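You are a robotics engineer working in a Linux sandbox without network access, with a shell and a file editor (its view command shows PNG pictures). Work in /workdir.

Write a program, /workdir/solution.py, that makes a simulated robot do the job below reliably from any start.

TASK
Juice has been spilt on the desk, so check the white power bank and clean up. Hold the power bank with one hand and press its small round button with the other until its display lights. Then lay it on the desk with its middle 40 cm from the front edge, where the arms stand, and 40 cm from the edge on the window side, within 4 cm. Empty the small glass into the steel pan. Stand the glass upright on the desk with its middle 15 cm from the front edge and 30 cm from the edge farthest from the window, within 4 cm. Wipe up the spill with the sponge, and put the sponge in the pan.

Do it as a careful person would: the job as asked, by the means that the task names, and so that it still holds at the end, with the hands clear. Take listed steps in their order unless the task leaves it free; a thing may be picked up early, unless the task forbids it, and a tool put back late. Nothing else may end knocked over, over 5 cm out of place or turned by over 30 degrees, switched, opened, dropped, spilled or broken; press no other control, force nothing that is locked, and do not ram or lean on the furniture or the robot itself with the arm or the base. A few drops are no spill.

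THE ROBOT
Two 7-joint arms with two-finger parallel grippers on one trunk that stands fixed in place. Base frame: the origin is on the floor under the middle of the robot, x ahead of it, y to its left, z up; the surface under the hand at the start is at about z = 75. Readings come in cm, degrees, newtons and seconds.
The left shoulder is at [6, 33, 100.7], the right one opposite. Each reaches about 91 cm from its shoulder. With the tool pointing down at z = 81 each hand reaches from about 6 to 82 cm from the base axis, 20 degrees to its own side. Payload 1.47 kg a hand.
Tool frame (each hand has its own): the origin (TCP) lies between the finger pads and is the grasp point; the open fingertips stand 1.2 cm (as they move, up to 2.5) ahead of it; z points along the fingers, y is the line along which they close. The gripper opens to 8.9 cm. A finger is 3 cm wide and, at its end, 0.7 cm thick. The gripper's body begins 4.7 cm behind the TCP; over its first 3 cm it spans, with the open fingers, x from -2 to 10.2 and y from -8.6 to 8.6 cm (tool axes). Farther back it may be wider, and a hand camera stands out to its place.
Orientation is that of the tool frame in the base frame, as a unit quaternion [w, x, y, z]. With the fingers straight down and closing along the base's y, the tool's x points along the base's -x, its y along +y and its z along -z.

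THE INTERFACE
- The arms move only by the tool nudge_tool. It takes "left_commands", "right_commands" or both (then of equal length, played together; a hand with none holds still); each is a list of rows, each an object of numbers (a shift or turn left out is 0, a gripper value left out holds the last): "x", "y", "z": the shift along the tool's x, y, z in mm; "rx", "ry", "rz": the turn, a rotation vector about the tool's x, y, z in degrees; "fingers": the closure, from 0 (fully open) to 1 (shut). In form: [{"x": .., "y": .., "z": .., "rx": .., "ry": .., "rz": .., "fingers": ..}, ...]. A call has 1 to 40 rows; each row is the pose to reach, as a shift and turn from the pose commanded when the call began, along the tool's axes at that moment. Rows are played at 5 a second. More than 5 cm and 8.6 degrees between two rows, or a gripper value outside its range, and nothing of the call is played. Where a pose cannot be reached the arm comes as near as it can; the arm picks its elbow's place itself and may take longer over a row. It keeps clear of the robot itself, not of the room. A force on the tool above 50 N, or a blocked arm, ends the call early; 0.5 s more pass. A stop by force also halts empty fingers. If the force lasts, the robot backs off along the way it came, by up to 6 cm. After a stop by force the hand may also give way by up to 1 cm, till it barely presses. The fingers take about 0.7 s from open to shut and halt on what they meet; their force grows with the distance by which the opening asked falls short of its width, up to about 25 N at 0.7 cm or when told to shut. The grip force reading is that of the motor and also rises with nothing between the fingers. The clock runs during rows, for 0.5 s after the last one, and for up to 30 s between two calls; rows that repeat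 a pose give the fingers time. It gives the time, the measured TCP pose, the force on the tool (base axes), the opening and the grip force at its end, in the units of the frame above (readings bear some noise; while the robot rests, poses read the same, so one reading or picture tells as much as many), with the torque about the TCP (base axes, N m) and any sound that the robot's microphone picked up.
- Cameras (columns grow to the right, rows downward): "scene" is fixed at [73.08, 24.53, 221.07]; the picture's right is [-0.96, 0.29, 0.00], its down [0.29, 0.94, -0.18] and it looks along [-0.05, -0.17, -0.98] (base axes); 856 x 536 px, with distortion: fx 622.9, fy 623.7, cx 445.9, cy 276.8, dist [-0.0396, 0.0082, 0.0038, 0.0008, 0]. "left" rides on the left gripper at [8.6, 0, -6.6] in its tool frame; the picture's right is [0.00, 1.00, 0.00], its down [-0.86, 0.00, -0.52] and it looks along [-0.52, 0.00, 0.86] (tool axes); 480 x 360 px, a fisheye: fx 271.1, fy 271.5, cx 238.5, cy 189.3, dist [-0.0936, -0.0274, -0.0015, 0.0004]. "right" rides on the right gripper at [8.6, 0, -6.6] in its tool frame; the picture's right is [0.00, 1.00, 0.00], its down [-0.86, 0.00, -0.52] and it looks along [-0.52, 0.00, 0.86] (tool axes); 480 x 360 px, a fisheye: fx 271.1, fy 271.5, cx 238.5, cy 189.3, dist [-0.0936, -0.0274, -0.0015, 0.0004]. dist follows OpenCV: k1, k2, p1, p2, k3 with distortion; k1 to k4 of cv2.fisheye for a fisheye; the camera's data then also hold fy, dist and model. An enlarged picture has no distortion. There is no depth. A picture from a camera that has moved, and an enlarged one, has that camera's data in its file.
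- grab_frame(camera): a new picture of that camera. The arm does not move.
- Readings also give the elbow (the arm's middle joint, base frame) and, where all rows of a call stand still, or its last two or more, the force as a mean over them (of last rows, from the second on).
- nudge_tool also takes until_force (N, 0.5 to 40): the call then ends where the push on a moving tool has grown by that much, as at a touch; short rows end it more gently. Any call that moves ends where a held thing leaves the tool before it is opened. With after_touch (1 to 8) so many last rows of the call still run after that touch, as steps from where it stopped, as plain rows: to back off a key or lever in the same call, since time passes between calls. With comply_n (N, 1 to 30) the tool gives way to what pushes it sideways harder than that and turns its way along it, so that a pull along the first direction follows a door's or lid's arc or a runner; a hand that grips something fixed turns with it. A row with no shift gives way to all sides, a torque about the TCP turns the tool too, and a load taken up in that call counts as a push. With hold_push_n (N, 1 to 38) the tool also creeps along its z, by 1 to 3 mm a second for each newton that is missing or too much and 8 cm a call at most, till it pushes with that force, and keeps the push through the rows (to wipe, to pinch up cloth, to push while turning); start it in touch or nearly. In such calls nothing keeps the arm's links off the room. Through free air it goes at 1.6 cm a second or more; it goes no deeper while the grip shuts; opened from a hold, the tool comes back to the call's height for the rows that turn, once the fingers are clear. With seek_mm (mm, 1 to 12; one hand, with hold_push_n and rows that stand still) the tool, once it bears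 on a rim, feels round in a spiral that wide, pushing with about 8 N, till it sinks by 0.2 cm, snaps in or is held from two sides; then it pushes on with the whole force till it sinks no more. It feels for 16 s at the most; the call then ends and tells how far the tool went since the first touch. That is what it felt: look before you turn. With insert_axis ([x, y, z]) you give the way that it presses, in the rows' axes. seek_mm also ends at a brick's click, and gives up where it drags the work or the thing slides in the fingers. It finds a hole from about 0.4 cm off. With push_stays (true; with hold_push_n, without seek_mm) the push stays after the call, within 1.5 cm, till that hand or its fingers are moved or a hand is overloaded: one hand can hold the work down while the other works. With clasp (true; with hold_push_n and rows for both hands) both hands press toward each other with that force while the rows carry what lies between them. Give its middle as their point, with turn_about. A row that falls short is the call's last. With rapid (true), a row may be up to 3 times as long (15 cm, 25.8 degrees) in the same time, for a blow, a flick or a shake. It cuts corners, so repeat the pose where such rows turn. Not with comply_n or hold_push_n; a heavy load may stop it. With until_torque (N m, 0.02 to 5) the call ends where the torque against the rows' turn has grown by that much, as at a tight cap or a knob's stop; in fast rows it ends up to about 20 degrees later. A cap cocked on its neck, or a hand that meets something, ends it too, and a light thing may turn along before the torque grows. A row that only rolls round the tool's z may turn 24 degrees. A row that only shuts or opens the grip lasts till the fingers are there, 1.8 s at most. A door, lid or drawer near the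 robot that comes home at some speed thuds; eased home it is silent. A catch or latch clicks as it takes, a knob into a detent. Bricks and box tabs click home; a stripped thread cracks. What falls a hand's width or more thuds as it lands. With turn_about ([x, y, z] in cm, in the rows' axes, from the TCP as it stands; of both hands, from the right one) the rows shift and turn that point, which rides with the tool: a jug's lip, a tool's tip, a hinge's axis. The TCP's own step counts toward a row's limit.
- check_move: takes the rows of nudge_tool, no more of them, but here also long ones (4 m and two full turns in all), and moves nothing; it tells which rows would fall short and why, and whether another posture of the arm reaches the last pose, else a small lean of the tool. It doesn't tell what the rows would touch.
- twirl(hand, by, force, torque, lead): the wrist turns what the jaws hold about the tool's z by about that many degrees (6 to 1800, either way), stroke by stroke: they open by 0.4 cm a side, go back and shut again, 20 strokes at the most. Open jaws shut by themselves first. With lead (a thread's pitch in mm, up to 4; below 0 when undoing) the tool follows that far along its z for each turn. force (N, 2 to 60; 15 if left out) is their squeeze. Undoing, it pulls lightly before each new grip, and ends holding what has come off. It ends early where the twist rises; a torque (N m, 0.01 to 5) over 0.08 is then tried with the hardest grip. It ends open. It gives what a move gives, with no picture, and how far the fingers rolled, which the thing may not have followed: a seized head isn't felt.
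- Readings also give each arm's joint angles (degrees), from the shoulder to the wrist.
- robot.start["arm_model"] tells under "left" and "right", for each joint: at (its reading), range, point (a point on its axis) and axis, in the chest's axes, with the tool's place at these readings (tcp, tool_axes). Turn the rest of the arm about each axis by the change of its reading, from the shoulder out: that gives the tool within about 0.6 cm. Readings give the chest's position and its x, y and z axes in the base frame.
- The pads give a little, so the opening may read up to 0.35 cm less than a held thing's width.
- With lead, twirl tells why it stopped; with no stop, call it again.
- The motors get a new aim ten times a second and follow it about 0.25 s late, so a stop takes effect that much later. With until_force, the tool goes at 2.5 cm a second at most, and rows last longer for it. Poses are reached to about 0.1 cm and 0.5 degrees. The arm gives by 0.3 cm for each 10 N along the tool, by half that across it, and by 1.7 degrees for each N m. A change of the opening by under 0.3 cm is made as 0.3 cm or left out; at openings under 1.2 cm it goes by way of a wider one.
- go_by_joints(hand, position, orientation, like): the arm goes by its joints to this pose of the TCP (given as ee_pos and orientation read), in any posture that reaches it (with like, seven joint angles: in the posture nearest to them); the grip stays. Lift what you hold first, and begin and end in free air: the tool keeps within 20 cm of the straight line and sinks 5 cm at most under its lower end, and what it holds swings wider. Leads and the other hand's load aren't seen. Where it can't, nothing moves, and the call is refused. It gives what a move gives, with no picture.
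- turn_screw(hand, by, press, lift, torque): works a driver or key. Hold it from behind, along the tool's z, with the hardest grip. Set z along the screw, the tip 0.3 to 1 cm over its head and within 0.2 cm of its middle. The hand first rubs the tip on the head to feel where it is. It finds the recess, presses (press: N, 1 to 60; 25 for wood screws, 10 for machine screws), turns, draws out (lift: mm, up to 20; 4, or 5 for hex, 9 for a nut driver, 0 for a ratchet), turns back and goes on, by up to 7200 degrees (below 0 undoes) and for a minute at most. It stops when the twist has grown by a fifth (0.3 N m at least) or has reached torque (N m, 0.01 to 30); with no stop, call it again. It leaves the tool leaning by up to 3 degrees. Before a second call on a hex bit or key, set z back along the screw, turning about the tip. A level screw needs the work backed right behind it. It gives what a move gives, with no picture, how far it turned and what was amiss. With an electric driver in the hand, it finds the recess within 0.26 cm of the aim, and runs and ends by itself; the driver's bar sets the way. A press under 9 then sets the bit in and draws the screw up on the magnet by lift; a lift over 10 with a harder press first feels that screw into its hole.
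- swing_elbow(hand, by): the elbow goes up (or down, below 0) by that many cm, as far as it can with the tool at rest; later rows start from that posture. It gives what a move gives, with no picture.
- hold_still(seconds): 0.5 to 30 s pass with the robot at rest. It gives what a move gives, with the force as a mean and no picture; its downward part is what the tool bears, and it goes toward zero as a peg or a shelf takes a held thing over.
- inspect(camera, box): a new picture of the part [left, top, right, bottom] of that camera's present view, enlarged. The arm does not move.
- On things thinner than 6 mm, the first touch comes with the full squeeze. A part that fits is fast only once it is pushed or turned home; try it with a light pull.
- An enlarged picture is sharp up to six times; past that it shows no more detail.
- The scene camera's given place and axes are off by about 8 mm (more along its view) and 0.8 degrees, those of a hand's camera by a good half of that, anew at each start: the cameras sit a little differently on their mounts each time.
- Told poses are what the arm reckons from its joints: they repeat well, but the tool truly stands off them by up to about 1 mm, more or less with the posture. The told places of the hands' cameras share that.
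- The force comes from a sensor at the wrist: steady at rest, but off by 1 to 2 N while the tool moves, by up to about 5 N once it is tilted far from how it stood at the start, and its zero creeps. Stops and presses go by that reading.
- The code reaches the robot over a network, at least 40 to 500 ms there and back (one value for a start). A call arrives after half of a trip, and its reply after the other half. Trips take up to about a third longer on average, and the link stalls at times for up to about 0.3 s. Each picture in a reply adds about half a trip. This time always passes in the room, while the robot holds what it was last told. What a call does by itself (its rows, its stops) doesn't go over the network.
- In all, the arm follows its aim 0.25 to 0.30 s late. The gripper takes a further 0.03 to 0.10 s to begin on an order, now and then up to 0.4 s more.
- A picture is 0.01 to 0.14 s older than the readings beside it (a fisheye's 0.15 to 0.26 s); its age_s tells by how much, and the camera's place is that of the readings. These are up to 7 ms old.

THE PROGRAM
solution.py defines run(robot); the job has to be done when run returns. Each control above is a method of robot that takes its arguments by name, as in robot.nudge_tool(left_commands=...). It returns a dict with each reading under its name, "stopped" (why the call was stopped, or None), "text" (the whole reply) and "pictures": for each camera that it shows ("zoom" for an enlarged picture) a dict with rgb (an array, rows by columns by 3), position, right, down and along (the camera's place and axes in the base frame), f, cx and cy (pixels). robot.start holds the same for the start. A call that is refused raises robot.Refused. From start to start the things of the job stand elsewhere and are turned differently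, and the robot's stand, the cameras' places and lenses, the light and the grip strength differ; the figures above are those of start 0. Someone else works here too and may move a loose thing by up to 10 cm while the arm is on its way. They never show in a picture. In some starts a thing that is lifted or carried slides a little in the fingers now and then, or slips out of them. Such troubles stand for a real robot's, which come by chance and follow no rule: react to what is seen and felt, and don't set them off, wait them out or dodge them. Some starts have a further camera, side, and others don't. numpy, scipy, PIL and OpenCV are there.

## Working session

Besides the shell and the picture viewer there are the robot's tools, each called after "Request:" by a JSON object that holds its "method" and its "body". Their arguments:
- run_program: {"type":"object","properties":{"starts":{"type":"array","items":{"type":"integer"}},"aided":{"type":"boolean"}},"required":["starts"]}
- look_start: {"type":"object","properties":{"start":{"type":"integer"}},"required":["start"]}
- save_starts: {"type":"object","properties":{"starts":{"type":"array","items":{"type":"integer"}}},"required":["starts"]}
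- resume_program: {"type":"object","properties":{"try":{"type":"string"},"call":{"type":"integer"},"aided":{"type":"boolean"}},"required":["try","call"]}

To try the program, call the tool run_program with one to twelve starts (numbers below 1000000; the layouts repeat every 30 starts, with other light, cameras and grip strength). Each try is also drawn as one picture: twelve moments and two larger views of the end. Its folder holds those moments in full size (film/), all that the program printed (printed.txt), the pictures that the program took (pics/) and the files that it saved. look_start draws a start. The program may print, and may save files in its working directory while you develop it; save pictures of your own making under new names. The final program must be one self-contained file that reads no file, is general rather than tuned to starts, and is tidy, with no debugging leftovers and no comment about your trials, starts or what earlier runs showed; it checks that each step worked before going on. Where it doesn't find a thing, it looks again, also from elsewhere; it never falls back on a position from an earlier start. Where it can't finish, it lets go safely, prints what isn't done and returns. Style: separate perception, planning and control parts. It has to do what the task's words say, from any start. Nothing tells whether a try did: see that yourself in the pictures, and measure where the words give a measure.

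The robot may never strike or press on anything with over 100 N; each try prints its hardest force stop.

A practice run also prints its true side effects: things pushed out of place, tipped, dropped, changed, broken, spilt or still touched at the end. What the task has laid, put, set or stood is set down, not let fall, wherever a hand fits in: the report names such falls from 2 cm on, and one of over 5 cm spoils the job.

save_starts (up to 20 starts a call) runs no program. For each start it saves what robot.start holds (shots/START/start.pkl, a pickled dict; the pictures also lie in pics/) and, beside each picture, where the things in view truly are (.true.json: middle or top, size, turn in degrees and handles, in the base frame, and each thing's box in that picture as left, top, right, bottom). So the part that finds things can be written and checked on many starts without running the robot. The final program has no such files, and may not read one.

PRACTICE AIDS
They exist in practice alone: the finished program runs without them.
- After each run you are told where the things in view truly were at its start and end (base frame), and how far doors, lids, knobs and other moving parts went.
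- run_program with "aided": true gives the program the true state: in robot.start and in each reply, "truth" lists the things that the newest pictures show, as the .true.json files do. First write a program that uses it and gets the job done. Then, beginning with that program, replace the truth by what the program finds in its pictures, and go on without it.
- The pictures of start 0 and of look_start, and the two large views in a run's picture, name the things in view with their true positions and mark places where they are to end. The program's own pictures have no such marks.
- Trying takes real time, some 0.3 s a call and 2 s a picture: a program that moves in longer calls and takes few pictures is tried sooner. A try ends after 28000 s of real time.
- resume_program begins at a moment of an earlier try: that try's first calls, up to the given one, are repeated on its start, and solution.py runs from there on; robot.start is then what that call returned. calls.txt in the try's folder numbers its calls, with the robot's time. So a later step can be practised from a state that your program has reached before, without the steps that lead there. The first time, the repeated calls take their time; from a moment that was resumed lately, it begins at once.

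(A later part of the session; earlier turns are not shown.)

View /tmp/a.png

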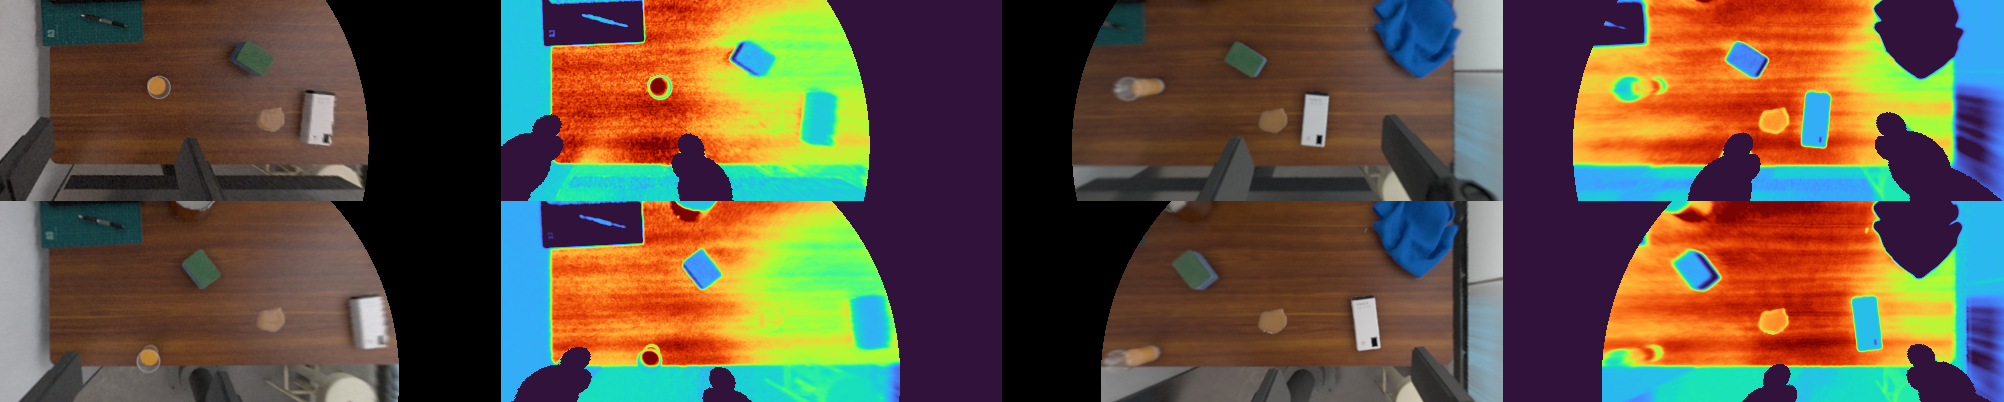

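```bash
cd /workdir/dev; wc -l src/*.py; cat build.sh; cat src/a_base.py
```

```text
  328 src/a_base.py
  418 src/b_eyes.py
  411 src/c_plan.py
  106 src/d_ctrl.py
  410 src/e_job.py
 1673 total
#!/bin/bash
# build.sh [dev]  -> /workdir/solution.py
cd /workdir/dev
python3 - "$@" <<'P'
import sys
parts=[open(f'src/{n}.py').read().rstrip('\n')+'\n' for n in ('a_base','b_eyes','c_plan','d_ctrl','e_job')]
if 'dev' in sys.argv: parts.append(open('devlog.py').read())
open('/workdir/solution.py','w').write('\n\n'.join(parts))
P
python3 -m py_compile /workdir/solution.py && wc -l /workdir/solution.py
"""Checks the power bank, empties the glass into the pan and wipes up the spill.

The parts: what is known of the things and the robot, perception (pictures to places),
planning (places to rehearsed routes), control (routes to robot calls) and the job.
Lengths are in cm, angles in degrees and forces in N; only postures are in radians.
"""
from collections import namedtuple
from copy import copy
from itertools import islice, product

import cv2
import numpy as np
from scipy.ndimage import distance_transform_edt
from scipy.sparse.csgraph import dijkstra
from scipy.spatial.transform import Rotation

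# ======================================================================================
# The task, the things and the robot
# ======================================================================================

HANDS = ("left", "right")
DESK_Z = 75.0
BANK_GOAL = (40.0, 40.0)        # from the front edge, from the edge on the window side
GLASS_GOAL = (15.0, 30.0)       # from the front edge, from the edge far from the window

# A thing's frame lies in the middle of its foot. Its x points to the bank's button end,
# along the sponge's long side or along the pan's handle.
BANK_SIZE = (15.3, 6.6, 2.4)
BUTTON = np.array([5.65, -1.35, BANK_SIZE[2]])
DISPLAY = np.array([5.77, 1.7, BANK_SIZE[2]])
SPONGE_SIZE = (9.0, 6.2, 3.2)
GLASS_RADIUS, GLASS_FOOT, GLASS_HEIGHT = 2.9, 2.2, 7.2
PAN_RADIUS, PAN_HEIGHT, PAN_FLOOR = 6.6, 7.1, 0.4

# Things as obstacles: rounded upright prisms (x, half length, half width, radius, height).
PRISMS = {
    "bank": [(0.0, 7.0, 2.7, 0.6, BANK_SIZE[2])],
    "sponge": [(0.0, 4.1, 2.7, 0.4, SPONGE_SIZE[2])],
    "glass": [(0.0, 0.0, 0.0, GLASS_RADIUS, GLASS_HEIGHT)],
    "pan": [(0.0, 0.0, 0.0, PAN_RADIUS + 0.3, PAN_HEIGHT), (10.0, 2.0, 0.0, 1.3, 8.2),
            (17.0, 4.0, 0.0, 1.4, 9.8)],
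    "spill": [(0.0, 0.0, 0.0, 4.0, 0.3)],
}
# Things as loads, and as what hides the desk: spheres (x, y, z, radius).
SPHERES = {
    "bank": [(x, y, 1.2, 1.4) for x in (-6.4, -3.2, 0.0, 3.2, 6.4) for y in (-2.0, 2.0)],
    "sponge": [(x, y, 1.6, 1.7) for x in (-3.0, 0.0, 3.0) for y in (-1.6, 1.6)],
    "glass": [(0.0, 0.0, 2.0, 2.6), (0.0, 0.0, 5.2, 3.1)],
    "pan": [(0.0, 0.0, 4.0, 7.6)] + [(x, 0.0, 4.4 + 0.2 * x, 1.8) for x in range(8, 23, 2)],
}

FULL_GAP = 8.89
CAMERA_AT = np.array([8.65, 0.0, -6.61])        # a hand's camera, in the tool frame
CAMERA_SLANT = 31.0                             # between its view and the fingers
HAND_SPHERES = [
    (0.0, -2.8, -7.2, 2.5), (0.0, 0.0, -7.2, 2.5), (0.0, 2.8, -7.2, 2.5),
    (0.0, -2.0, -11.5, 3.6), (0.0, 2.0, -11.5, 3.6), (-3.8, 0.0, -10.2, 2.2),
    (9.2, 0.0, -8.4, 2.2), (6.0, 0.0, -11.0, 1.6),
    (0.0, 0.0, -16.5, 4.2), (0.0, -4.3, -16.5, 1.5), (0.0, 0.0, -21.0, 4.0),
]

Hold = namedtuple("Hold", "name grip")          # grip: the tool's pose in the thing's frame


class Setback(Exception):
    """A step did not work out and has to be begun anew."""


# ======================================================================================
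# Geometry and the model of the scene
# ======================================================================================

UP = np.array([0.0, 0.0, 1.0])


def heading(angle):
    """The level unit vector of that azimuth."""
    return np.array([np.cos(np.radians(angle)), np.sin(np.radians(angle)), 0.0])


def azimuth(vector):
    return float(np.degrees(np.arctan2(vector[1], vector[0])))


def wrap(angle, period=360.0):
    return (angle + period / 2) % period - period / 2


def frame(position, axes):
    pose = np.eye(4)
    pose[:3, :3], pose[:3, 3] = axes, position
    return pose


def level_frame(xy, yaw, height=0.0):
    """The frame of a level thing that high above the desk."""
    return frame([xy[0], xy[1], DESK_Z + height],
                 np.column_stack([heading(yaw), heading(yaw + 90), UP]))


def hand_axes(camera_side, tilt=0.0, roll=0.0):
    """Tool axes, from fingers down: tilt swings them toward the camera's side."""
    down = np.column_stack([heading(camera_side), heading(camera_side - 90), -UP])
    return down @ Rotation.from_euler("YZ", [tilt, roll], degrees=True).as_matrix()


def shifted(pose, shift):
    return frame(pose[:3, 3] + shift, pose[:3, :3])


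def transform(pose, points):
    return np.asarray(points, float) @ pose[:3, :3].T + pose[:3, 3]


def turn_between(first, second):
    """The rotation vector from one pose to another, in the first one's axes."""
    return Rotation.from_matrix(first[:3, :3].T @ second[:3, :3]).as_rotvec(degrees=True)


def blend(first, second, shares):
    shares = np.asarray(shares, float)[:, None]
    turns = Rotation.from_rotvec(shares * turn_between(first, second), degrees=True)
    poses = np.tile(np.eye(4), (len(shares), 1, 1))
    poses[:, :3, :3] = first[:3, :3] @ turns.as_matrix()
    poses[:, :3, 3] = first[:3, 3] + shares * (second[:3, 3] - first[:3, 3])
    return poses


def densify(keys, step, turn):
    """Poses along the key poses, from the first to the last, at most that far apart."""
    poses = [keys[0]]
    for first, second in zip(keys, keys[1:]):
        size = max(np.linalg.norm(second[:3, 3] - first[:3, 3]) / step,
                   np.linalg.norm(turn_between(first, second)) / turn)
        count = int(np.ceil(size - 1e-6))
        if count:
            poses.extend(blend(first, second, np.arange(1, count + 1) / count))
    return poses


def lattice(middle, half_sizes, step):
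    """Points on the desk round that middle, as an array by x and y."""
    xs, ys = (np.arange(-half, half + step / 2, step) for half in np.broadcast_to(half_sizes, 2))
    return np.stack(np.broadcast_arrays(middle[0] + xs[:, None], middle[1] + ys, DESK_Z), -1)


def prism_distance(flat, above):
    """The distance to an upright prism, from those to its outline and its top."""
    return np.where((flat > 0) & (above > 0), np.hypot(flat, above), np.maximum(flat, above))


def fingertip(gap):
    """How far the fingertips stand ahead of the TCP."""
    return float(np.interp(gap, [0.0, 4.5, 6.6, FULL_GAP], [2.45, 2.2, 1.85, 1.25]))


def finger_spheres(gap):
    tip, pad = fingertip(gap), gap / 2
    knuckle = np.interp(gap, [0.0, 5.7, FULL_GAP], [3.6, 6.2, 7.1])
    one = [(-1.0, pad + 0.35, tip - 0.5, 0.5), (1.0, pad + 0.35, tip - 0.5, 0.5),
           (-0.7, pad + 0.7, tip - 2.4, 0.85), (0.7, pad + 0.7, tip - 2.4, 0.85),
           (0.0, pad + 1.0, tip - 4.4, 1.2), (0.0, pad + 2.5, tip - 6.1, 1.0),
           (0.0, knuckle, -6.4, 1.5)]
    return one + [(x, -y, z, radius) for x, y, z, radius in one]


class Thing:
    """Where something lies on the desk, and by about how much that may be wrong."""

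    def __init__(self, xy, yaw=0.0, doubt=2.0):
        self.xy, self.yaw, self.doubt = np.array(xy[:2], float), float(yaw), doubt

    @property
    def frame(self):
        return level_frame(self.xy, self.yaw)

    def distance(self, xy):
        return float(np.linalg.norm(self.xy - xy[:2]))


class Desk:
    """The edges of the desk top, along the desk's own axes, which are turned by yaw."""

    def __init__(self, front, window, far, yaw=0.0):
        self.front, self.window, self.far, self.yaw = front, window, far, yaw
        self.axes = np.array([heading(yaw)[:2], heading(yaw + 90)[:2]])

    def inset(self, points):
        """How far points lie inside the front edge and inside the nearer side edge."""
        own = points[..., :2] @ self.axes.T
        return own[..., 0] - self.front, np.minimum(own[..., 1] - self.window,
                                                    self.far - own[..., 1])

    def goal(self, name):
        if name == "bank":
            return np.array([self.front + BANK_GOAL[0], self.window + BANK_GOAL[1]]) @ self.axes
        return np.array([self.front + GLASS_GOAL[0], self.far - GLASS_GOAL[1]]) @ self.axes


class Scene:
    """All that has been found out about the desk and what is on it."""

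    def __init__(self):
        self.desk = None
        self.things = {}
        self.clutter = None
        self.held = dict.fromkeys(HANDS)

    def lying(self):
        in_hand = [hold.name for hold in self.held.values() if hold]
        return {name: thing for name, thing in self.things.items() if name not in in_hand}


class ArmModel:
    """Kinematics and rough shape of one arm; it works on many postures at once."""

    FOREARM = 34.25

    def __init__(self, start, hand):
        model = start["arm_model"][hand]
        chest, origin = np.array(start["chest axes"]), np.array(start["chest position"])
        self.at, self.limits = np.radians(model["at"]), np.radians(model["range"])
        self.points = np.array(model["point"]) @ chest + origin
        self.axes = np.array(model["axis"]) @ chest
        self.axes /= np.linalg.norm(self.axes, axis=1, keepdims=True)
        self.tcp = np.array(model["tcp"]) @ chest + origin
        self.tool_axes = Rotation.from_matrix((np.array(model["tool_axes"]) @ chest).T).as_matrix()
        self.skew = np.array([np.cross(np.eye(3), axis) for axis in self.axes])
        self.shoulder = self.points[0]
        bent = np.zeros((60, 7))
        bent[:, 3] = np.linspace(*self.limits[3], len(bent))
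        spans = np.linalg.norm(self.forward(bent)[1][:, 5] - self.shoulder, axis=1)
        self.limits[3, 0] = bent[spans.argmax(), 3]     # the elbow is not to be overstretched

    def forward(self, postures):
        """Tool poses, and a point on each joint's axis with its direction."""
        angles = (np.atleast_2d(postures) - self.at)[..., None, None]
        count = len(angles)
        turn, shift = np.tile(np.eye(3), (count, 1, 1)), np.zeros((count, 3))
        points, axes = np.zeros((2, count, 7, 3))
        for joint, skew in enumerate(self.skew):
            points[:, joint] = turn @ self.points[joint] + shift
            axes[:, joint] = turn @ self.axes[joint]
            turn = turn @ (np.eye(3) + np.sin(angles[:, joint]) * skew
                           + (1 - np.cos(angles[:, joint])) * (skew @ skew))
            shift = points[:, joint] - turn @ self.points[joint]
        tools = np.tile(np.eye(4), (count, 1, 1))
        tools[:, :3, :3], tools[:, :3, 3] = turn @ self.tool_axes, turn @ self.tcp + shift
        return tools, points, axes

    def elbow_out(self, points):
        """How far the elbow stands aside of the upright plane through shoulder and wrist."""
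        aside = np.cross(UP, points[:, 5] - self.shoulder)
        aside /= np.linalg.norm(aside, axis=1, keepdims=True) + 1e-9
        return ((points[:, 3] - self.shoulder) * aside).sum(1), aside

    def solve(self, targets, postures, steps, elbow=None):
        """Moves toward the targets by least joint motion, as the robot does, or else with
        the elbow that far out. Gives the postures and their miss before the last step."""
        for _ in range(steps):
            tools, points, axes = self.forward(postures)
            turns = Rotation.from_matrix(targets[:, :3, :3] @ tools[:, :3, :3].transpose(0, 2, 1))
            error = np.hstack([(targets[:, :3, 3] - tools[:, :3, 3]) / 20, turns.as_rotvec()])
            miss = 20 * np.linalg.norm(error, axis=1)
            effects = np.concatenate([np.cross(axes, tools[:, None, :3, 3] - points) / 20, axes], 2)
            if elbow is not None:
                out, aside = self.elbow_out(points)
                swing = np.cross(axes, points[:, 3:4] - points) @ aside[..., None]
                swing[:, 3:] = 0
                effects = np.concatenate([effects, swing / 60], 2)
                error = np.column_stack([error, np.clip(elbow - out, -5, 5) / 60])
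            square = effects.transpose(0, 2, 1) @ effects + 2e-3 * np.eye(error.shape[1])
            step = (effects @ np.linalg.solve(square, error[..., None]))[..., 0]
            step /= np.maximum(1.0, np.abs(step).max(1, keepdims=True) / 0.35)
            postures = np.clip(postures + step, self.limits[:, 0], self.limits[:, 1])
        return postures, miss

    def postures_for(self, targets):
        """Postures by target, bend of the wrist (either way) and side of the elbow."""
        bends, elbows = np.radians([70.0, -45.0]), np.array([0.0, -9.0, 9.0, -17.0, 17.0])
        targets = targets.repeat(len(bends), axis=0)
        wrists = targets[:, :3, 3] - 25 * targets[:, :3, 2] - self.shoulder
        seeds = np.zeros((len(targets), 7))
        seeds[:, 0] = np.arctan2(wrists[:, 1], wrists[:, 0]) * self.axes[0, 2]
        seeds[:, 3], seeds[:, 5] = np.radians(110.0), np.resize(bends, len(seeds))
        tools, _, axes = self.forward(seeds)
        have, want = tools[:, :3, 1], targets[:, :3, 1]
        seeds[:, 6] = np.arctan2((np.cross(have, want) * axes[:, 6]).sum(1), (have * want).sum(1))
        seeds = self.solve(targets, seeds, 14, elbow=0.0)[0].repeat(len(elbows), axis=0)
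        targets = targets.repeat(len(elbows), axis=0)
        seeds = self.solve(targets, seeds, 9, elbow=np.resize(elbows, len(seeds)))[0]
        return self.solve(targets, seeds, 4)[0].reshape(-1, len(bends), len(elbows), 7)

    def elbow_raised(self, posture):
        target = self.forward(posture)[0]
        return self.solve(target, self.solve(target, posture[None], 16, elbow=0.0)[0], 3)[0][0]

    def spheres(self, postures, gap, hold=None):
        """Centres and radii of spheres that cover each part, for each posture."""
        tools, points, axes = self.forward(postures)
        shoulder, upper, elbow, wrist = (points[:, joint] for joint in (0, 2, 3, 5))
        along = axes[:, 4] * np.sign((axes[:, 4] * (wrist - elbow)).sum(1, keepdims=True))
        root, hinge, side = wrist - self.FOREARM * along, axes[:, 3], axes[:, 5]
        links = {
            "upper arm": [(shoulder, 7.0), (0.67 * shoulder + 0.33 * upper, 6.5),
                          (0.33 * shoulder + 0.67 * upper, 6.0), (elbow + 5 * hinge, 5.5),
                          (elbow - 5 * hinge, 5.5), (root, 5.0), (root + 8 * along, 5.0)],
            "forearm": [(root + 15 * along, 4.8), (root + 24 * along + 2.5 * side, 4.5),
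                        (root + 24 * along - 2.5 * side, 4.5)],
            "wrist": [(wrist, 4.5), (wrist + 5 * side, 4.2), (wrist - 5 * side, 4.2),
                      (tools[:, :3, 3] - 26 * tools[:, :3, 2], 4.2)],
        }
        parts = {name: (np.stack([centre for centre, _ in link], 1),
                        np.array([radius for _, radius in link])) for name, link in links.items()}
        riding = {"hand": np.array(HAND_SPHERES), "fingers": np.array(finger_spheres(gap))}
        if hold:
            riding["load"] = np.array(SPHERES[hold.name])
            riding["load"][:, :3] = transform(np.linalg.inv(hold.grip), riding["load"][:, :3])
        for name, own in riding.items():
            centres = own[:, :3] @ tools[:, :3, :3].transpose(0, 2, 1) + tools[:, None, :3, 3]
            parts[name] = (centres, own[:, 3])
        return parts


def other(hand):
    return HANDS[1 - HANDS.index(hand)]
```

```bash
cd /workdir/dev; cat src/b_eyes.py
```

```text
# ======================================================================================
# Perception: outlines of known size are laid over the pictures where their edges fit
# ======================================================================================

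class View:
    """One picture with its camera. Its cues are images of log colour, NaN where hidden."""

    def __init__(self, picture, correction=np.zeros(3)):
        self.lens = picture
        self.axes = np.array([picture["right"], picture["down"], picture["along"]])
        self.position = picture["position"] + correction @ self.axes
        smooth = cv2.GaussianBlur(picture["rgb"].astype(np.float32), (0, 0), 0.7)
        red, green, blue = cv2.split(np.log(smooth + 6))
        pale, wide = np.minimum(np.minimum(red, green), blue), np.ones((9, 9), np.uint8)
        self.cues = {"pale": pale, "warm": red - blue, "grey": blue - red,
                     "cool": np.maximum(green, blue) - red, "yellow": green - blue,
                     "ridge": cv2.morphologyEx(pale, cv2.MORPH_TOPHAT, wide)}

    def project(self, points):
        """Pixel columns and rows of points; far outside the picture if they are not in it."""
        own = np.asarray(points - self.position, np.float32) @ self.axes.T.astype(np.float32)
        x, y, z = np.moveaxis(own, -1, 0)
        aside = np.sqrt(x * x + y * y) + 1e-6
        angle, lens = np.arctan2(aside, z), self.lens
        k1, k2, k3, k4 = map(float, lens["dist"])
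        square = angle * angle
        scale = angle * (1 + square * (k1 + square * (k2 + square * (k3 + square * k4)))) / aside
        return (np.where(angle < 1.0, x * scale * lens["f"] + lens["cx"], -1e3).astype(np.float32),
                (y * scale * lens["fy"] + lens["cy"]).astype(np.float32))

    def sample(self, cue, points):
        """The cue at an array of points in space."""
        count = points.size // 3
        columns, rows = (np.resize(part, (count // 512 + 1, 512)) for part in self.project(points))
        values = cv2.remap(self.cues[cue], columns, rows, cv2.INTER_LINEAR, borderValue=np.nan)
        return values.ravel()[:count].reshape(points.shape[:-1])

    def pixel_size(self, point):
        return np.linalg.norm(point - self.position) / self.lens["f"]

    def doubt(self, point):
        """By about how much a place on the desk may be misjudged from here."""
        ray = point - self.position
        return 0.15 + 0.008 * (ray @ ray) / max(1.0, -ray[2])

    def covered(self, centres, radii):
        """The pixels behind these spheres."""
        mask = np.zeros(self.cues["pale"].shape, np.uint8)
        for centre, radius, column, row in zip(centres, radii, *self.project(centres)):
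            if column > -500:
                size = min(radius / self.pixel_size(centre), 500)
                cv2.circle(mask, (round(column), round(row)), round(size), 1, -1)
        return mask > 0

    def without(self, centres, radii):
        """This view, but for what lies behind these spheres."""
        view, mask = copy(self), self.covered(centres, radii)
        view.cues = {name: np.where(mask, np.float32("nan"), cue) for name, cue in self.cues.items()}
        return view


class Outline:
    """Marks on a thing's edges. Across each the cue falls, outward, by some contrast."""

    def __init__(self, cue, contrast, marks, period=360.0, grid=1.0, span=(-1.0, 1.0)):
        marks = np.vstack(marks)
        self.cue, self.contrast, self.period, self.grid, self.span = cue, contrast, period, grid, span
        self.points, self.normals, self.walls = marks[:, :3], marks[:, 3:6], marks[:, 6]

    def contrasts(self, view, poses, reach, every=1):
        """By pose and mark, between points that far to both sides of the edge. Where a
        wall below the edge faces the camera, its foot is the outline."""
        turns = poses[:, :3, :3].transpose(0, 2, 1).astype(np.float32)
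        points = self.points[::every].astype(np.float32) @ turns + poses[:, None, :3, 3].astype(np.float32)
        normals = self.normals[::every].astype(np.float32) @ turns
        if self.walls.any():
            facing = (normals * (view.position.astype(np.float32) - points)).sum(-1) > 0
            points[..., 2] -= facing * self.walls[::every]
        inner, outer = (view.sample(self.cue, points + side * reach * normals) for side in self.span)
        return inner - outer

    def scores(self, view, poses, reach, ceiling, every=1):
        parts = np.array_split(poses, len(poses) // 8000 + 1)
        contrasts = np.vstack([self.contrasts(view, part, reach, every) for part in parts])
        return np.nan_to_num(np.tanh(contrasts / (ceiling * self.contrast))).mean(1)

    def refine(self, view, poses, free):
        """Shifts and turns each pose to where the edges are sharpest. free holds the first
        steps along and about the pose's axes."""
        steps = np.array(list(product(*[(0.0, -size, size) if size else (0.0,) for size in free])))
        finest = 1.3 * view.pixel_size(poses[0, :3, 3])
        for share in (1.0, 1.0, 0.5, 0.5, 0.25, 0.25, 0.12, 0.12, 0.06, 0.06):
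            moves = np.tile(np.eye(4), (len(steps), 1, 1))
            moves[:, :3, :3] = Rotation.from_rotvec(share * steps[:, 3:], degrees=True).as_matrix()
            moves[:, :3, 3] = share * steps[:, :3]
            trials = poses[:, None] @ moves
            reach = max(finest, 1.3 * share * max(free[:3]))
            scores = self.scores(view, trials.reshape(-1, 4, 4), reach, 4.0).reshape(len(poses), -1)
            poses = trials[np.arange(len(poses)), scores.argmax(1)]
        return poses[scores.max(1).argmax()]

    def support(self, view, pose):
        """The share of the marks that are in sight, and of those the share that fit."""
        reach = max(0.33, 2.2 * view.pixel_size(pose[:3, 3]))
        contrasts = self.contrasts(view, pose[None], reach)[0]
        in_sight = np.isfinite(contrasts)
        return in_sight.mean(), (contrasts > self.contrast).sum() / max(1, in_sight.sum())

    def search(self, view, places, yaws):
        """The best fitting pose on the desk, about one of these places and yaws."""
        turns = np.array([level_frame([0.0, 0.0], yaw) for yaw in yaws])
        poses = np.tile(turns, (len(places), 1, 1))
        poses[:, :2, 3] = places.repeat(len(turns), axis=0)
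        scores = self.scores(view, poses, 0.9 * self.grid, 1.5, every=3)
        free = (self.grid / 2, self.grid / 2, 0, 0, 0, 4.0 if self.period else 0)
        return self.refine(view, poses[np.argsort(-scores)[:12]], free)


def line_marks(begin, end, count, wall=0.0):
    """Marks (point, normal, height of the wall below); the normals point to the right."""
    along = np.subtract(end, begin) / np.linalg.norm(np.subtract(end, begin))
    return np.hstack([np.linspace(begin, end, count), np.tile([*np.cross(along, UP), wall], (count, 1))])


def box_marks(middle, length, width, corner, counts, wall=0.0):
    """Marks on the sides of a level rectangle, clear of its rounded corners."""
    sides = []
    for turn, (half, out), count in zip((0, 90, 180, 270), [(length / 2, width / 2), (width / 2, length / 2)] * 2,
                                        counts * 2):
        along, centre = (half - corner) * heading(turn), middle + out * heading(turn - 90)
        sides.append(line_marks(centre - along, centre + along, count, wall))
    return np.vstack(sides)


def ring_marks(radius, height, count):
    outward = np.array([heading(angle) for angle in np.arange(count) * 360 / count])
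    return np.hstack([radius * outward + height * UP, outward, np.zeros((count, 1))])


def inward(marks):
    return marks * [1, 1, 1, -1, -1, -1, 1]


OUTLINES = {
    "bank": Outline("pale", 0.25, [
        line_marks([-6.2, -3.28, 2.2], [6.8, -3.28, 2.2], 16, wall=1.9),
        line_marks([7.75, -2.5, 2.2], [7.75, 2.5, 2.2], 10, wall=1.9),
        line_marks([6.8, 3.28, 2.2], [-6.2, 3.28, 2.2], 16, wall=1.9),
        line_marks([-6.72, 2.5, 2.4], [-6.72, -2.5, 2.4], 10),
        inward(box_marks(DISPLAY, 2.65, 1.6, 0.3, (5, 3)))]),
    "sponge": Outline("cool", 0.15, [box_marks([0.0, 0.0, 3.1], 9.5, 6.6, 1.0, (13, 10), 2.9)], 180.0),
    "pan": Outline("pale", 0.2, [ring_marks(7.0, PAN_HEIGHT, 61)], 0.0, 0.7),
    "glass": Outline("ridge", 0.08, [ring_marks(2.81, GLASS_HEIGHT, 37),
                                     inward(ring_marks(2.81, GLASS_HEIGHT, 37))], 0.0, 0.3, (0.0, 1.6)),
}
HANDLE = Outline("grey", 0.25, [line_marks([8.0, -1.2, 6.2], [20.0, -1.2, 8.8], 13),
                                line_marks([20.0, 1.2, 8.8], [8.0, 1.2, 6.2], 13)])


class Mount:
    """How a hand's camera really sits. It is told by where the open fingers show, whose
    edges stay put from picture to picture while those of the room do not."""

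    def __init__(self):
        self.edges, self.correction = [], np.zeros(3)
        pad = box_marks([0.05, -0.83, FULL_GAP / 2], 2.9, 3.85, 0.4, (6, 8))
        back = line_marks([1.5, -1.7, 5.33], [1.5, 0.6, 5.33], 8)
        face = box_marks([0.05, -0.83, FULL_GAP / 2], 1.2, 2.4, 0.2, (2, 3))
        self.rims, self.faces = (np.vstack([marks[:, [0, 2, 1]] * [1, side, 1] for side in (-1, 1)])
                                 for marks in (np.vstack([pad, back]), face))

    def learn(self, picture, tool):
        view = View(picture)
        logs = cv2.GaussianBlur(np.log(picture["rgb"].astype(np.float32) + 8), (0, 0), 1.5)
        slopes = np.sqrt((np.array(np.gradient(logs, axis=(0, 1))) ** 2).sum((0, 3)))
        self.edges.append(np.tanh(slopes / 0.08))
        view.cues["edge"] = np.mean(self.edges, axis=0)
        best = np.zeros(3)
        for step, count in ((0.12, 12), (0.03, 4)):
            trials = best + step * (np.indices([2 * count + 1] * 3).reshape(3, -1).T - count)
            rims, faces = (np.nanmean(view.sample("edge", transform(tool, points)
                                                  - (trials @ view.axes)[:, None]), axis=1)
                           for points in (self.rims, self.faces))
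            best = trials[np.nanargmax(rims - 0.3 * faces)]
        self.correction = best


def find_edge(views, length, poses):
    """Of these poses for an edge of the wooden top (x points outward), the one that fits."""
    edge = Outline("warm", 0.12, [line_marks([0.0, -length / 2, 0.0], [0.0, length / 2, 0.0], 40)])
    scores = sum(edge.scores(view, poses, reach, 4.0) for view in views for reach in (0.5, 1.2, 3.5))
    best = poses[scores.argmax()]
    contrasts = np.vstack([edge.contrasts(view, best[None], 1.2) for view in views])
    in_sight, fitting = np.isfinite(contrasts).any(0), (contrasts > edge.contrast).any(0)
    return best if fitting.mean() > 0.4 and fitting.sum() > 0.75 * in_sight.sum() else None


def find_desk(views):
    """The desk's front edge, and its side edges where they begin, or None."""
    front = find_edge(views, 80.0, np.array([
        level_frame(-distance * heading(180 + yaw), 180 + yaw)
        for distance, yaw in product(np.arange(12.0, 56.0, 0.25), np.arange(-8.0, 8.1, 0.5))]))
    if front is None:
        return None
    yaw, sides = wrap(azimuth(front[:3, 0]) - 180), []
    for outward in (yaw - 90, yaw + 90):
        sides.append(find_edge(views, 28.0, np.array([
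            level_frame(front[:3, 3] + 18 * heading(yaw) + distance * heading(outward), outward)
            for distance in np.arange(25.0, 95.0, 0.25)])))
    if any(side is None for side in sides):
        return None
    return Desk(front[:3, 3] @ heading(yaw), *(side[:3, 3] @ heading(yaw + 90) for side in sides), yaw)


class Clutter:
    """What else is on the desk: all that no view shows as wood. Pale things count as tall."""

    CELL, LOW, TALL = 1.0, 7.0, 32.0

    def __init__(self, views, desk):
        self.cells = lattice([70.0, 0.0], [55.0, 90.0], self.CELL)
        warm, pale = (np.array([view.sample(cue, self.cells) for view in views]) for cue in ("warm", "pale"))
        wood = warm > 0.35
        taken = np.isfinite(warm).any(0) & ~wood.any(0) & (np.minimum(*desk.inset(self.cells)) > 2.5)
        tall = taken & (pale > np.median(pale[wood]) + 1.1).any(0)
        self.maps = []
        for mask, least in ((taken, 3), (tall, 5)):
            mask = cv2.morphologyEx(mask.astype(np.uint8), cv2.MORPH_OPEN, np.ones((least, least)))
            self.maps.append(self.CELL * (cv2.distanceTransform(1 - mask, cv2.DIST_L2, 5)
                                          - cv2.distanceTransform(mask, cv2.DIST_L2, 5)).clip(-99, 99))

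    def distances(self, points):
        """From points in space to the low and to the tall clutter."""
        index = np.rint((points[..., :2] - self.cells[0, 0, :2]) / self.CELL).astype(int)
        index = tuple(np.moveaxis(index.clip(0, np.array(self.cells.shape[:2]) - 1), -1, 0))
        return [prism_distance(flat[index], points[..., 2] - DESK_Z - height)
                for flat, height in zip(self.maps, (self.LOW, self.TALL))]


def find_stains(view, desk, middle, half_sizes):
    """(area, centre) of the milky orange patches on the wood there, the largest first."""
    step = 0.25
    cells = lattice(middle, half_sizes, step)
    pale, warm = view.sample("pale", cells), view.sample("warm", cells)
    wood = distance_transform_edt((warm > 0.45) & (np.minimum(*desk.inset(cells)) > 0.5)) > 3
    if not wood.any():
        return []
    nearest_wood = distance_transform_edt(~wood, return_distances=False, return_indices=True)
    levels = (40 * pale[tuple(nearest_wood)]).astype(np.uint8)
    excess = cv2.GaussianBlur(levels / 40, (0, 0), 1.0) - cv2.medianBlur(levels, 71) / 40
    mask = cv2.morphologyEx((wood & (excess > 0.25)).astype(np.uint8), cv2.MORPH_OPEN, np.ones((4, 4)))
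    count, labels = cv2.connectedComponents(mask)
    stains = [cells[labels == label] for label in range(1, count)]
    return sorted(((len(stain) * step ** 2, stain.mean(0)[:2]) for stain in stains),
                  key=lambda stain: -stain[0])


class Eyes:
    """Turns the hands' pictures into what the scene holds, and into checks of the work."""

    def __init__(self, body, scene):
        self.body, self.scene = body, scene
        self.mounts, self.overviews = {hand: Mount() for hand in HANDS}, []

    def view(self, hand, picture):
        """The view of a picture just taken, without what the robot itself hides."""
        if self.body.gap(hand) > FULL_GAP - 0.1 and len(self.mounts[hand].edges) < 8:
            self.mounts[hand].learn(picture, self.body.pose(hand))
        parts = [part for side in HANDS for part in self.body.models[side].spheres(
            self.body.posture(side), self.body.gap(side)).values()]
        return View(picture, self.mounts[hand].correction).without(
            np.vstack([centres[0] for centres, _ in parts]),
            np.hstack([radii for _, radii in parts]) + 0.25)

    def load_pose(self, hand):
        return self.body.pose(hand) @ np.linalg.inv(self.scene.held[hand].grip)

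    def _past(self, view, lying=()):
        """The view without what the loads, and these things on the desk, hide."""
        poses = [(hold.name, self.load_pose(hand), 0.6) for hand, hold in self.scene.held.items() if hold]
        poses += [(name, self.scene.things[name].frame, 1.5) for name in lying if name in SPHERES]
        for name, pose, margin in poses:
            spheres = np.array(SPHERES[name])
            view = view.without(transform(pose, spheres[:, :3]), spheres[:, 3] + margin)
        return view

    # ---- where things are -----------------------------------------------------------

    def _note(self, view, name, pose):
        """Takes a sighting over, unless a surer one agrees with it."""
        known, period = self.scene.things.get(name), OUTLINES[name].period
        found = Thing(pose[:2, 3], known.yaw if known else 0.0, view.doubt(pose[:3, 3]))
        if period:
            found.yaw += wrap(azimuth(pose[:3, 0]) - found.yaw, period)
        elif name == "pan":
            turned = np.array([level_frame(found.xy, yaw) for yaw in range(0, 360, 2)])
            fits = np.tanh(HANDLE.contrasts(view, turned, 1.1) / (2 * HANDLE.contrast))
            scores = np.nan_to_num(fits - 0.45).mean(1)
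            if not known or scores.max() > 0.22:
                found.yaw = azimuth(turned[scores.argmax(), :3, 0])
        if (not known or found.doubt < known.doubt + 0.1 or abs(wrap(found.yaw - known.yaw)) > 12
                or found.distance(known.xy) > 1.5 * (found.doubt + known.doubt)):
            self.scene.things[name] = found

    def _search(self, view, name, middle, half_sizes):
        """Looks for a thing anywhere in that area, and notes it; True if it is there."""
        outline = OUTLINES[name]
        places = lattice(middle, half_sizes, outline.grid)
        places = places[np.isfinite(view.sample("pale", places))]
        if self.scene.desk:
            places = places[np.minimum(*self.scene.desk.inset(places)) > 0]
        if not len(places):
            return False
        pose = outline.search(view, places[:, :2], np.arange(0.0, outline.period or 1.0, 9.0))
        in_sight, fit = outline.support(view, pose)
        if in_sight > 0.6 and fit > 0.78:
            self._note(view, name, pose)
        return in_sight > 0.6 and fit > 0.78

    def _track(self, view, name):
        """Looks for a thing where it was, or if that place is empty, round about."""
        outline, known = OUTLINES[name], self.scene.things[name]
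        if outline.support(view, known.frame)[0] < 0.25:
            return False
        yaws = known.yaw + np.array([-9.0, 0.0, 9.0] if outline.period else [0.0])
        pose = outline.search(view, lattice(known.xy, 1.5, 0.3).reshape(-1, 3)[:, :2], yaws)
        in_sight, fit = outline.support(view, pose)
        if fit > 0.75 and in_sight > 0.62:
            self._note(view, name, pose)
            return True
        if fit > 0.75 and in_sight > 0.35 and known.distance(pose[:2, 3]) < 0.6:
            return True
        return self._search(view, name, known.xy, 13.0)

    def update(self, view):
        """Brings the things on the desk up to date; gives the names of those it finds."""
        view = self._past(view)
        seen = {name for name in self.scene.lying() if name in OUTLINES and self._track(view, name)}
        if "spill" in self.scene.things and self._find_spill(view, self.scene.things["spill"].xy, 16.0):
            seen.add("spill")
        return seen

    def _search_desk(self, view, name):
        if name == "spill":
            return self._find_spill(view, [60.0, 0.0], [45.0, 75.0])
        return self._search(self._past(view), name, [60.0, 0.0], [45.0, 75.0])

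    def _map_clutter(self):
        views = [self._past(view, self.scene.things) for view in self.overviews]
        self.scene.clutter = Clutter(views, self.scene.desk)

    def search(self, view, name):
        """Looks for a thing all over the desk; True if it is found."""
        missed, found = name not in self.scene.things, self._search_desk(view, name)
        if missed and found:
            self._map_clutter()
        return found

    def _find_spill(self, view, middle, half_sizes):
        view, known = self._past(view, self.scene.lying()), self.scene.things.get("spill")
        for area, xy in find_stains(view, self.scene.desk, middle, half_sizes):
            hidden = np.isnan(view.sample("pale", lattice(xy, 5.0, 1.0))).mean()
            if 15 < area < 150 and hidden < 0.4:
                found = Thing(xy, 0.0, view.doubt(np.append(xy, DESK_Z)) + 6 * hidden)
                if not known or found.doubt < known.doubt:
                    self.scene.things["spill"] = found
                return True
        return False

    def survey(self, views):
        """Finds the desk and all on it; True if nothing is missed."""
        self.scene.desk, self.overviews = find_desk(views), views
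        if not self.scene.desk:
            return False
        for name, view in product([*OUTLINES, "spill"], views):
            self._search_desk(view, name)
        self._map_clutter()
        return len(self.scene.things) > len(OUTLINES)

    def refine_hold(self, view, hand):
        """Measures how the bank really lies in that hand; True if it is seen there."""
        outline, pose = OUTLINES["bank"], self.load_pose(hand)
        poses = np.array([shifted(pose, shift) for shift in product(np.arange(-1.6, 1.7, 0.4), repeat=3)])
        poses = poses[np.argsort(-outline.scores(view, poses, 0.4, 1.5))[:3]]
        pose = outline.refine(view, poses, (0.3, 0.3, 0.5, 0.0, 3.0, 2.0))
        in_sight, fit = outline.support(view, pose)
        if in_sight > 0.4 and fit > 0.7:
            self.scene.held[hand] = Hold("bank", np.linalg.inv(pose) @ self.body.pose(hand))
        return in_sight > 0.4 and fit > 0.7

    # ---- how the work went ----------------------------------------------------------

    def display_is_lit(self, view, hand):
        """Whether figures as pale as the bank's case show within its display."""
        if not self.refine_hold(view, hand):
            return False
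        display, case = (view.sample("pale", transform(self.load_pose(hand), lattice(
            middle, [0.9, 0.4], 0.05) + (BANK_SIZE[2] - DESK_Z) * UP)) for middle in (DISPLAY, DISPLAY * [1, 0, 1]))
        return (display > np.nanmedian(case) - 0.4).mean() > 0.1

    def _share(self, view, name, height, half_size, cue, level):
        """The share of a level square over a thing's middle where a cue passes that level."""
        return (view.sample(cue, lattice(self.scene.things[name].xy, half_size, 0.2) + height * UP) > level).mean()

    def glass_is_empty(self, view):
        return self._share(view, "glass", 1.2, 1.2, "yellow", 1.1) < 0.3

    def sponge_is_in_pan(self, view):
        return self._share(view, "pan", SPONGE_SIZE[2], 4.0, "cool", 0.15) > 0.45

    def is_clean(self, view):
        """Whether the spill's place is in sight and bare. What is left becomes the spill."""
        spill, view = self.scene.things["spill"], self._past(view, self.scene.lying())
        for area, xy in find_stains(view, self.scene.desk, spill.xy, 16.0):
            if area > 1.0 and spill.distance(xy) < 7.0:
                self.scene.things["spill"] = Thing(xy)
                return False
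        return np.isfinite(view.sample("pale", lattice(spill.xy, 4.0, 0.5))).mean() > 0.7
```

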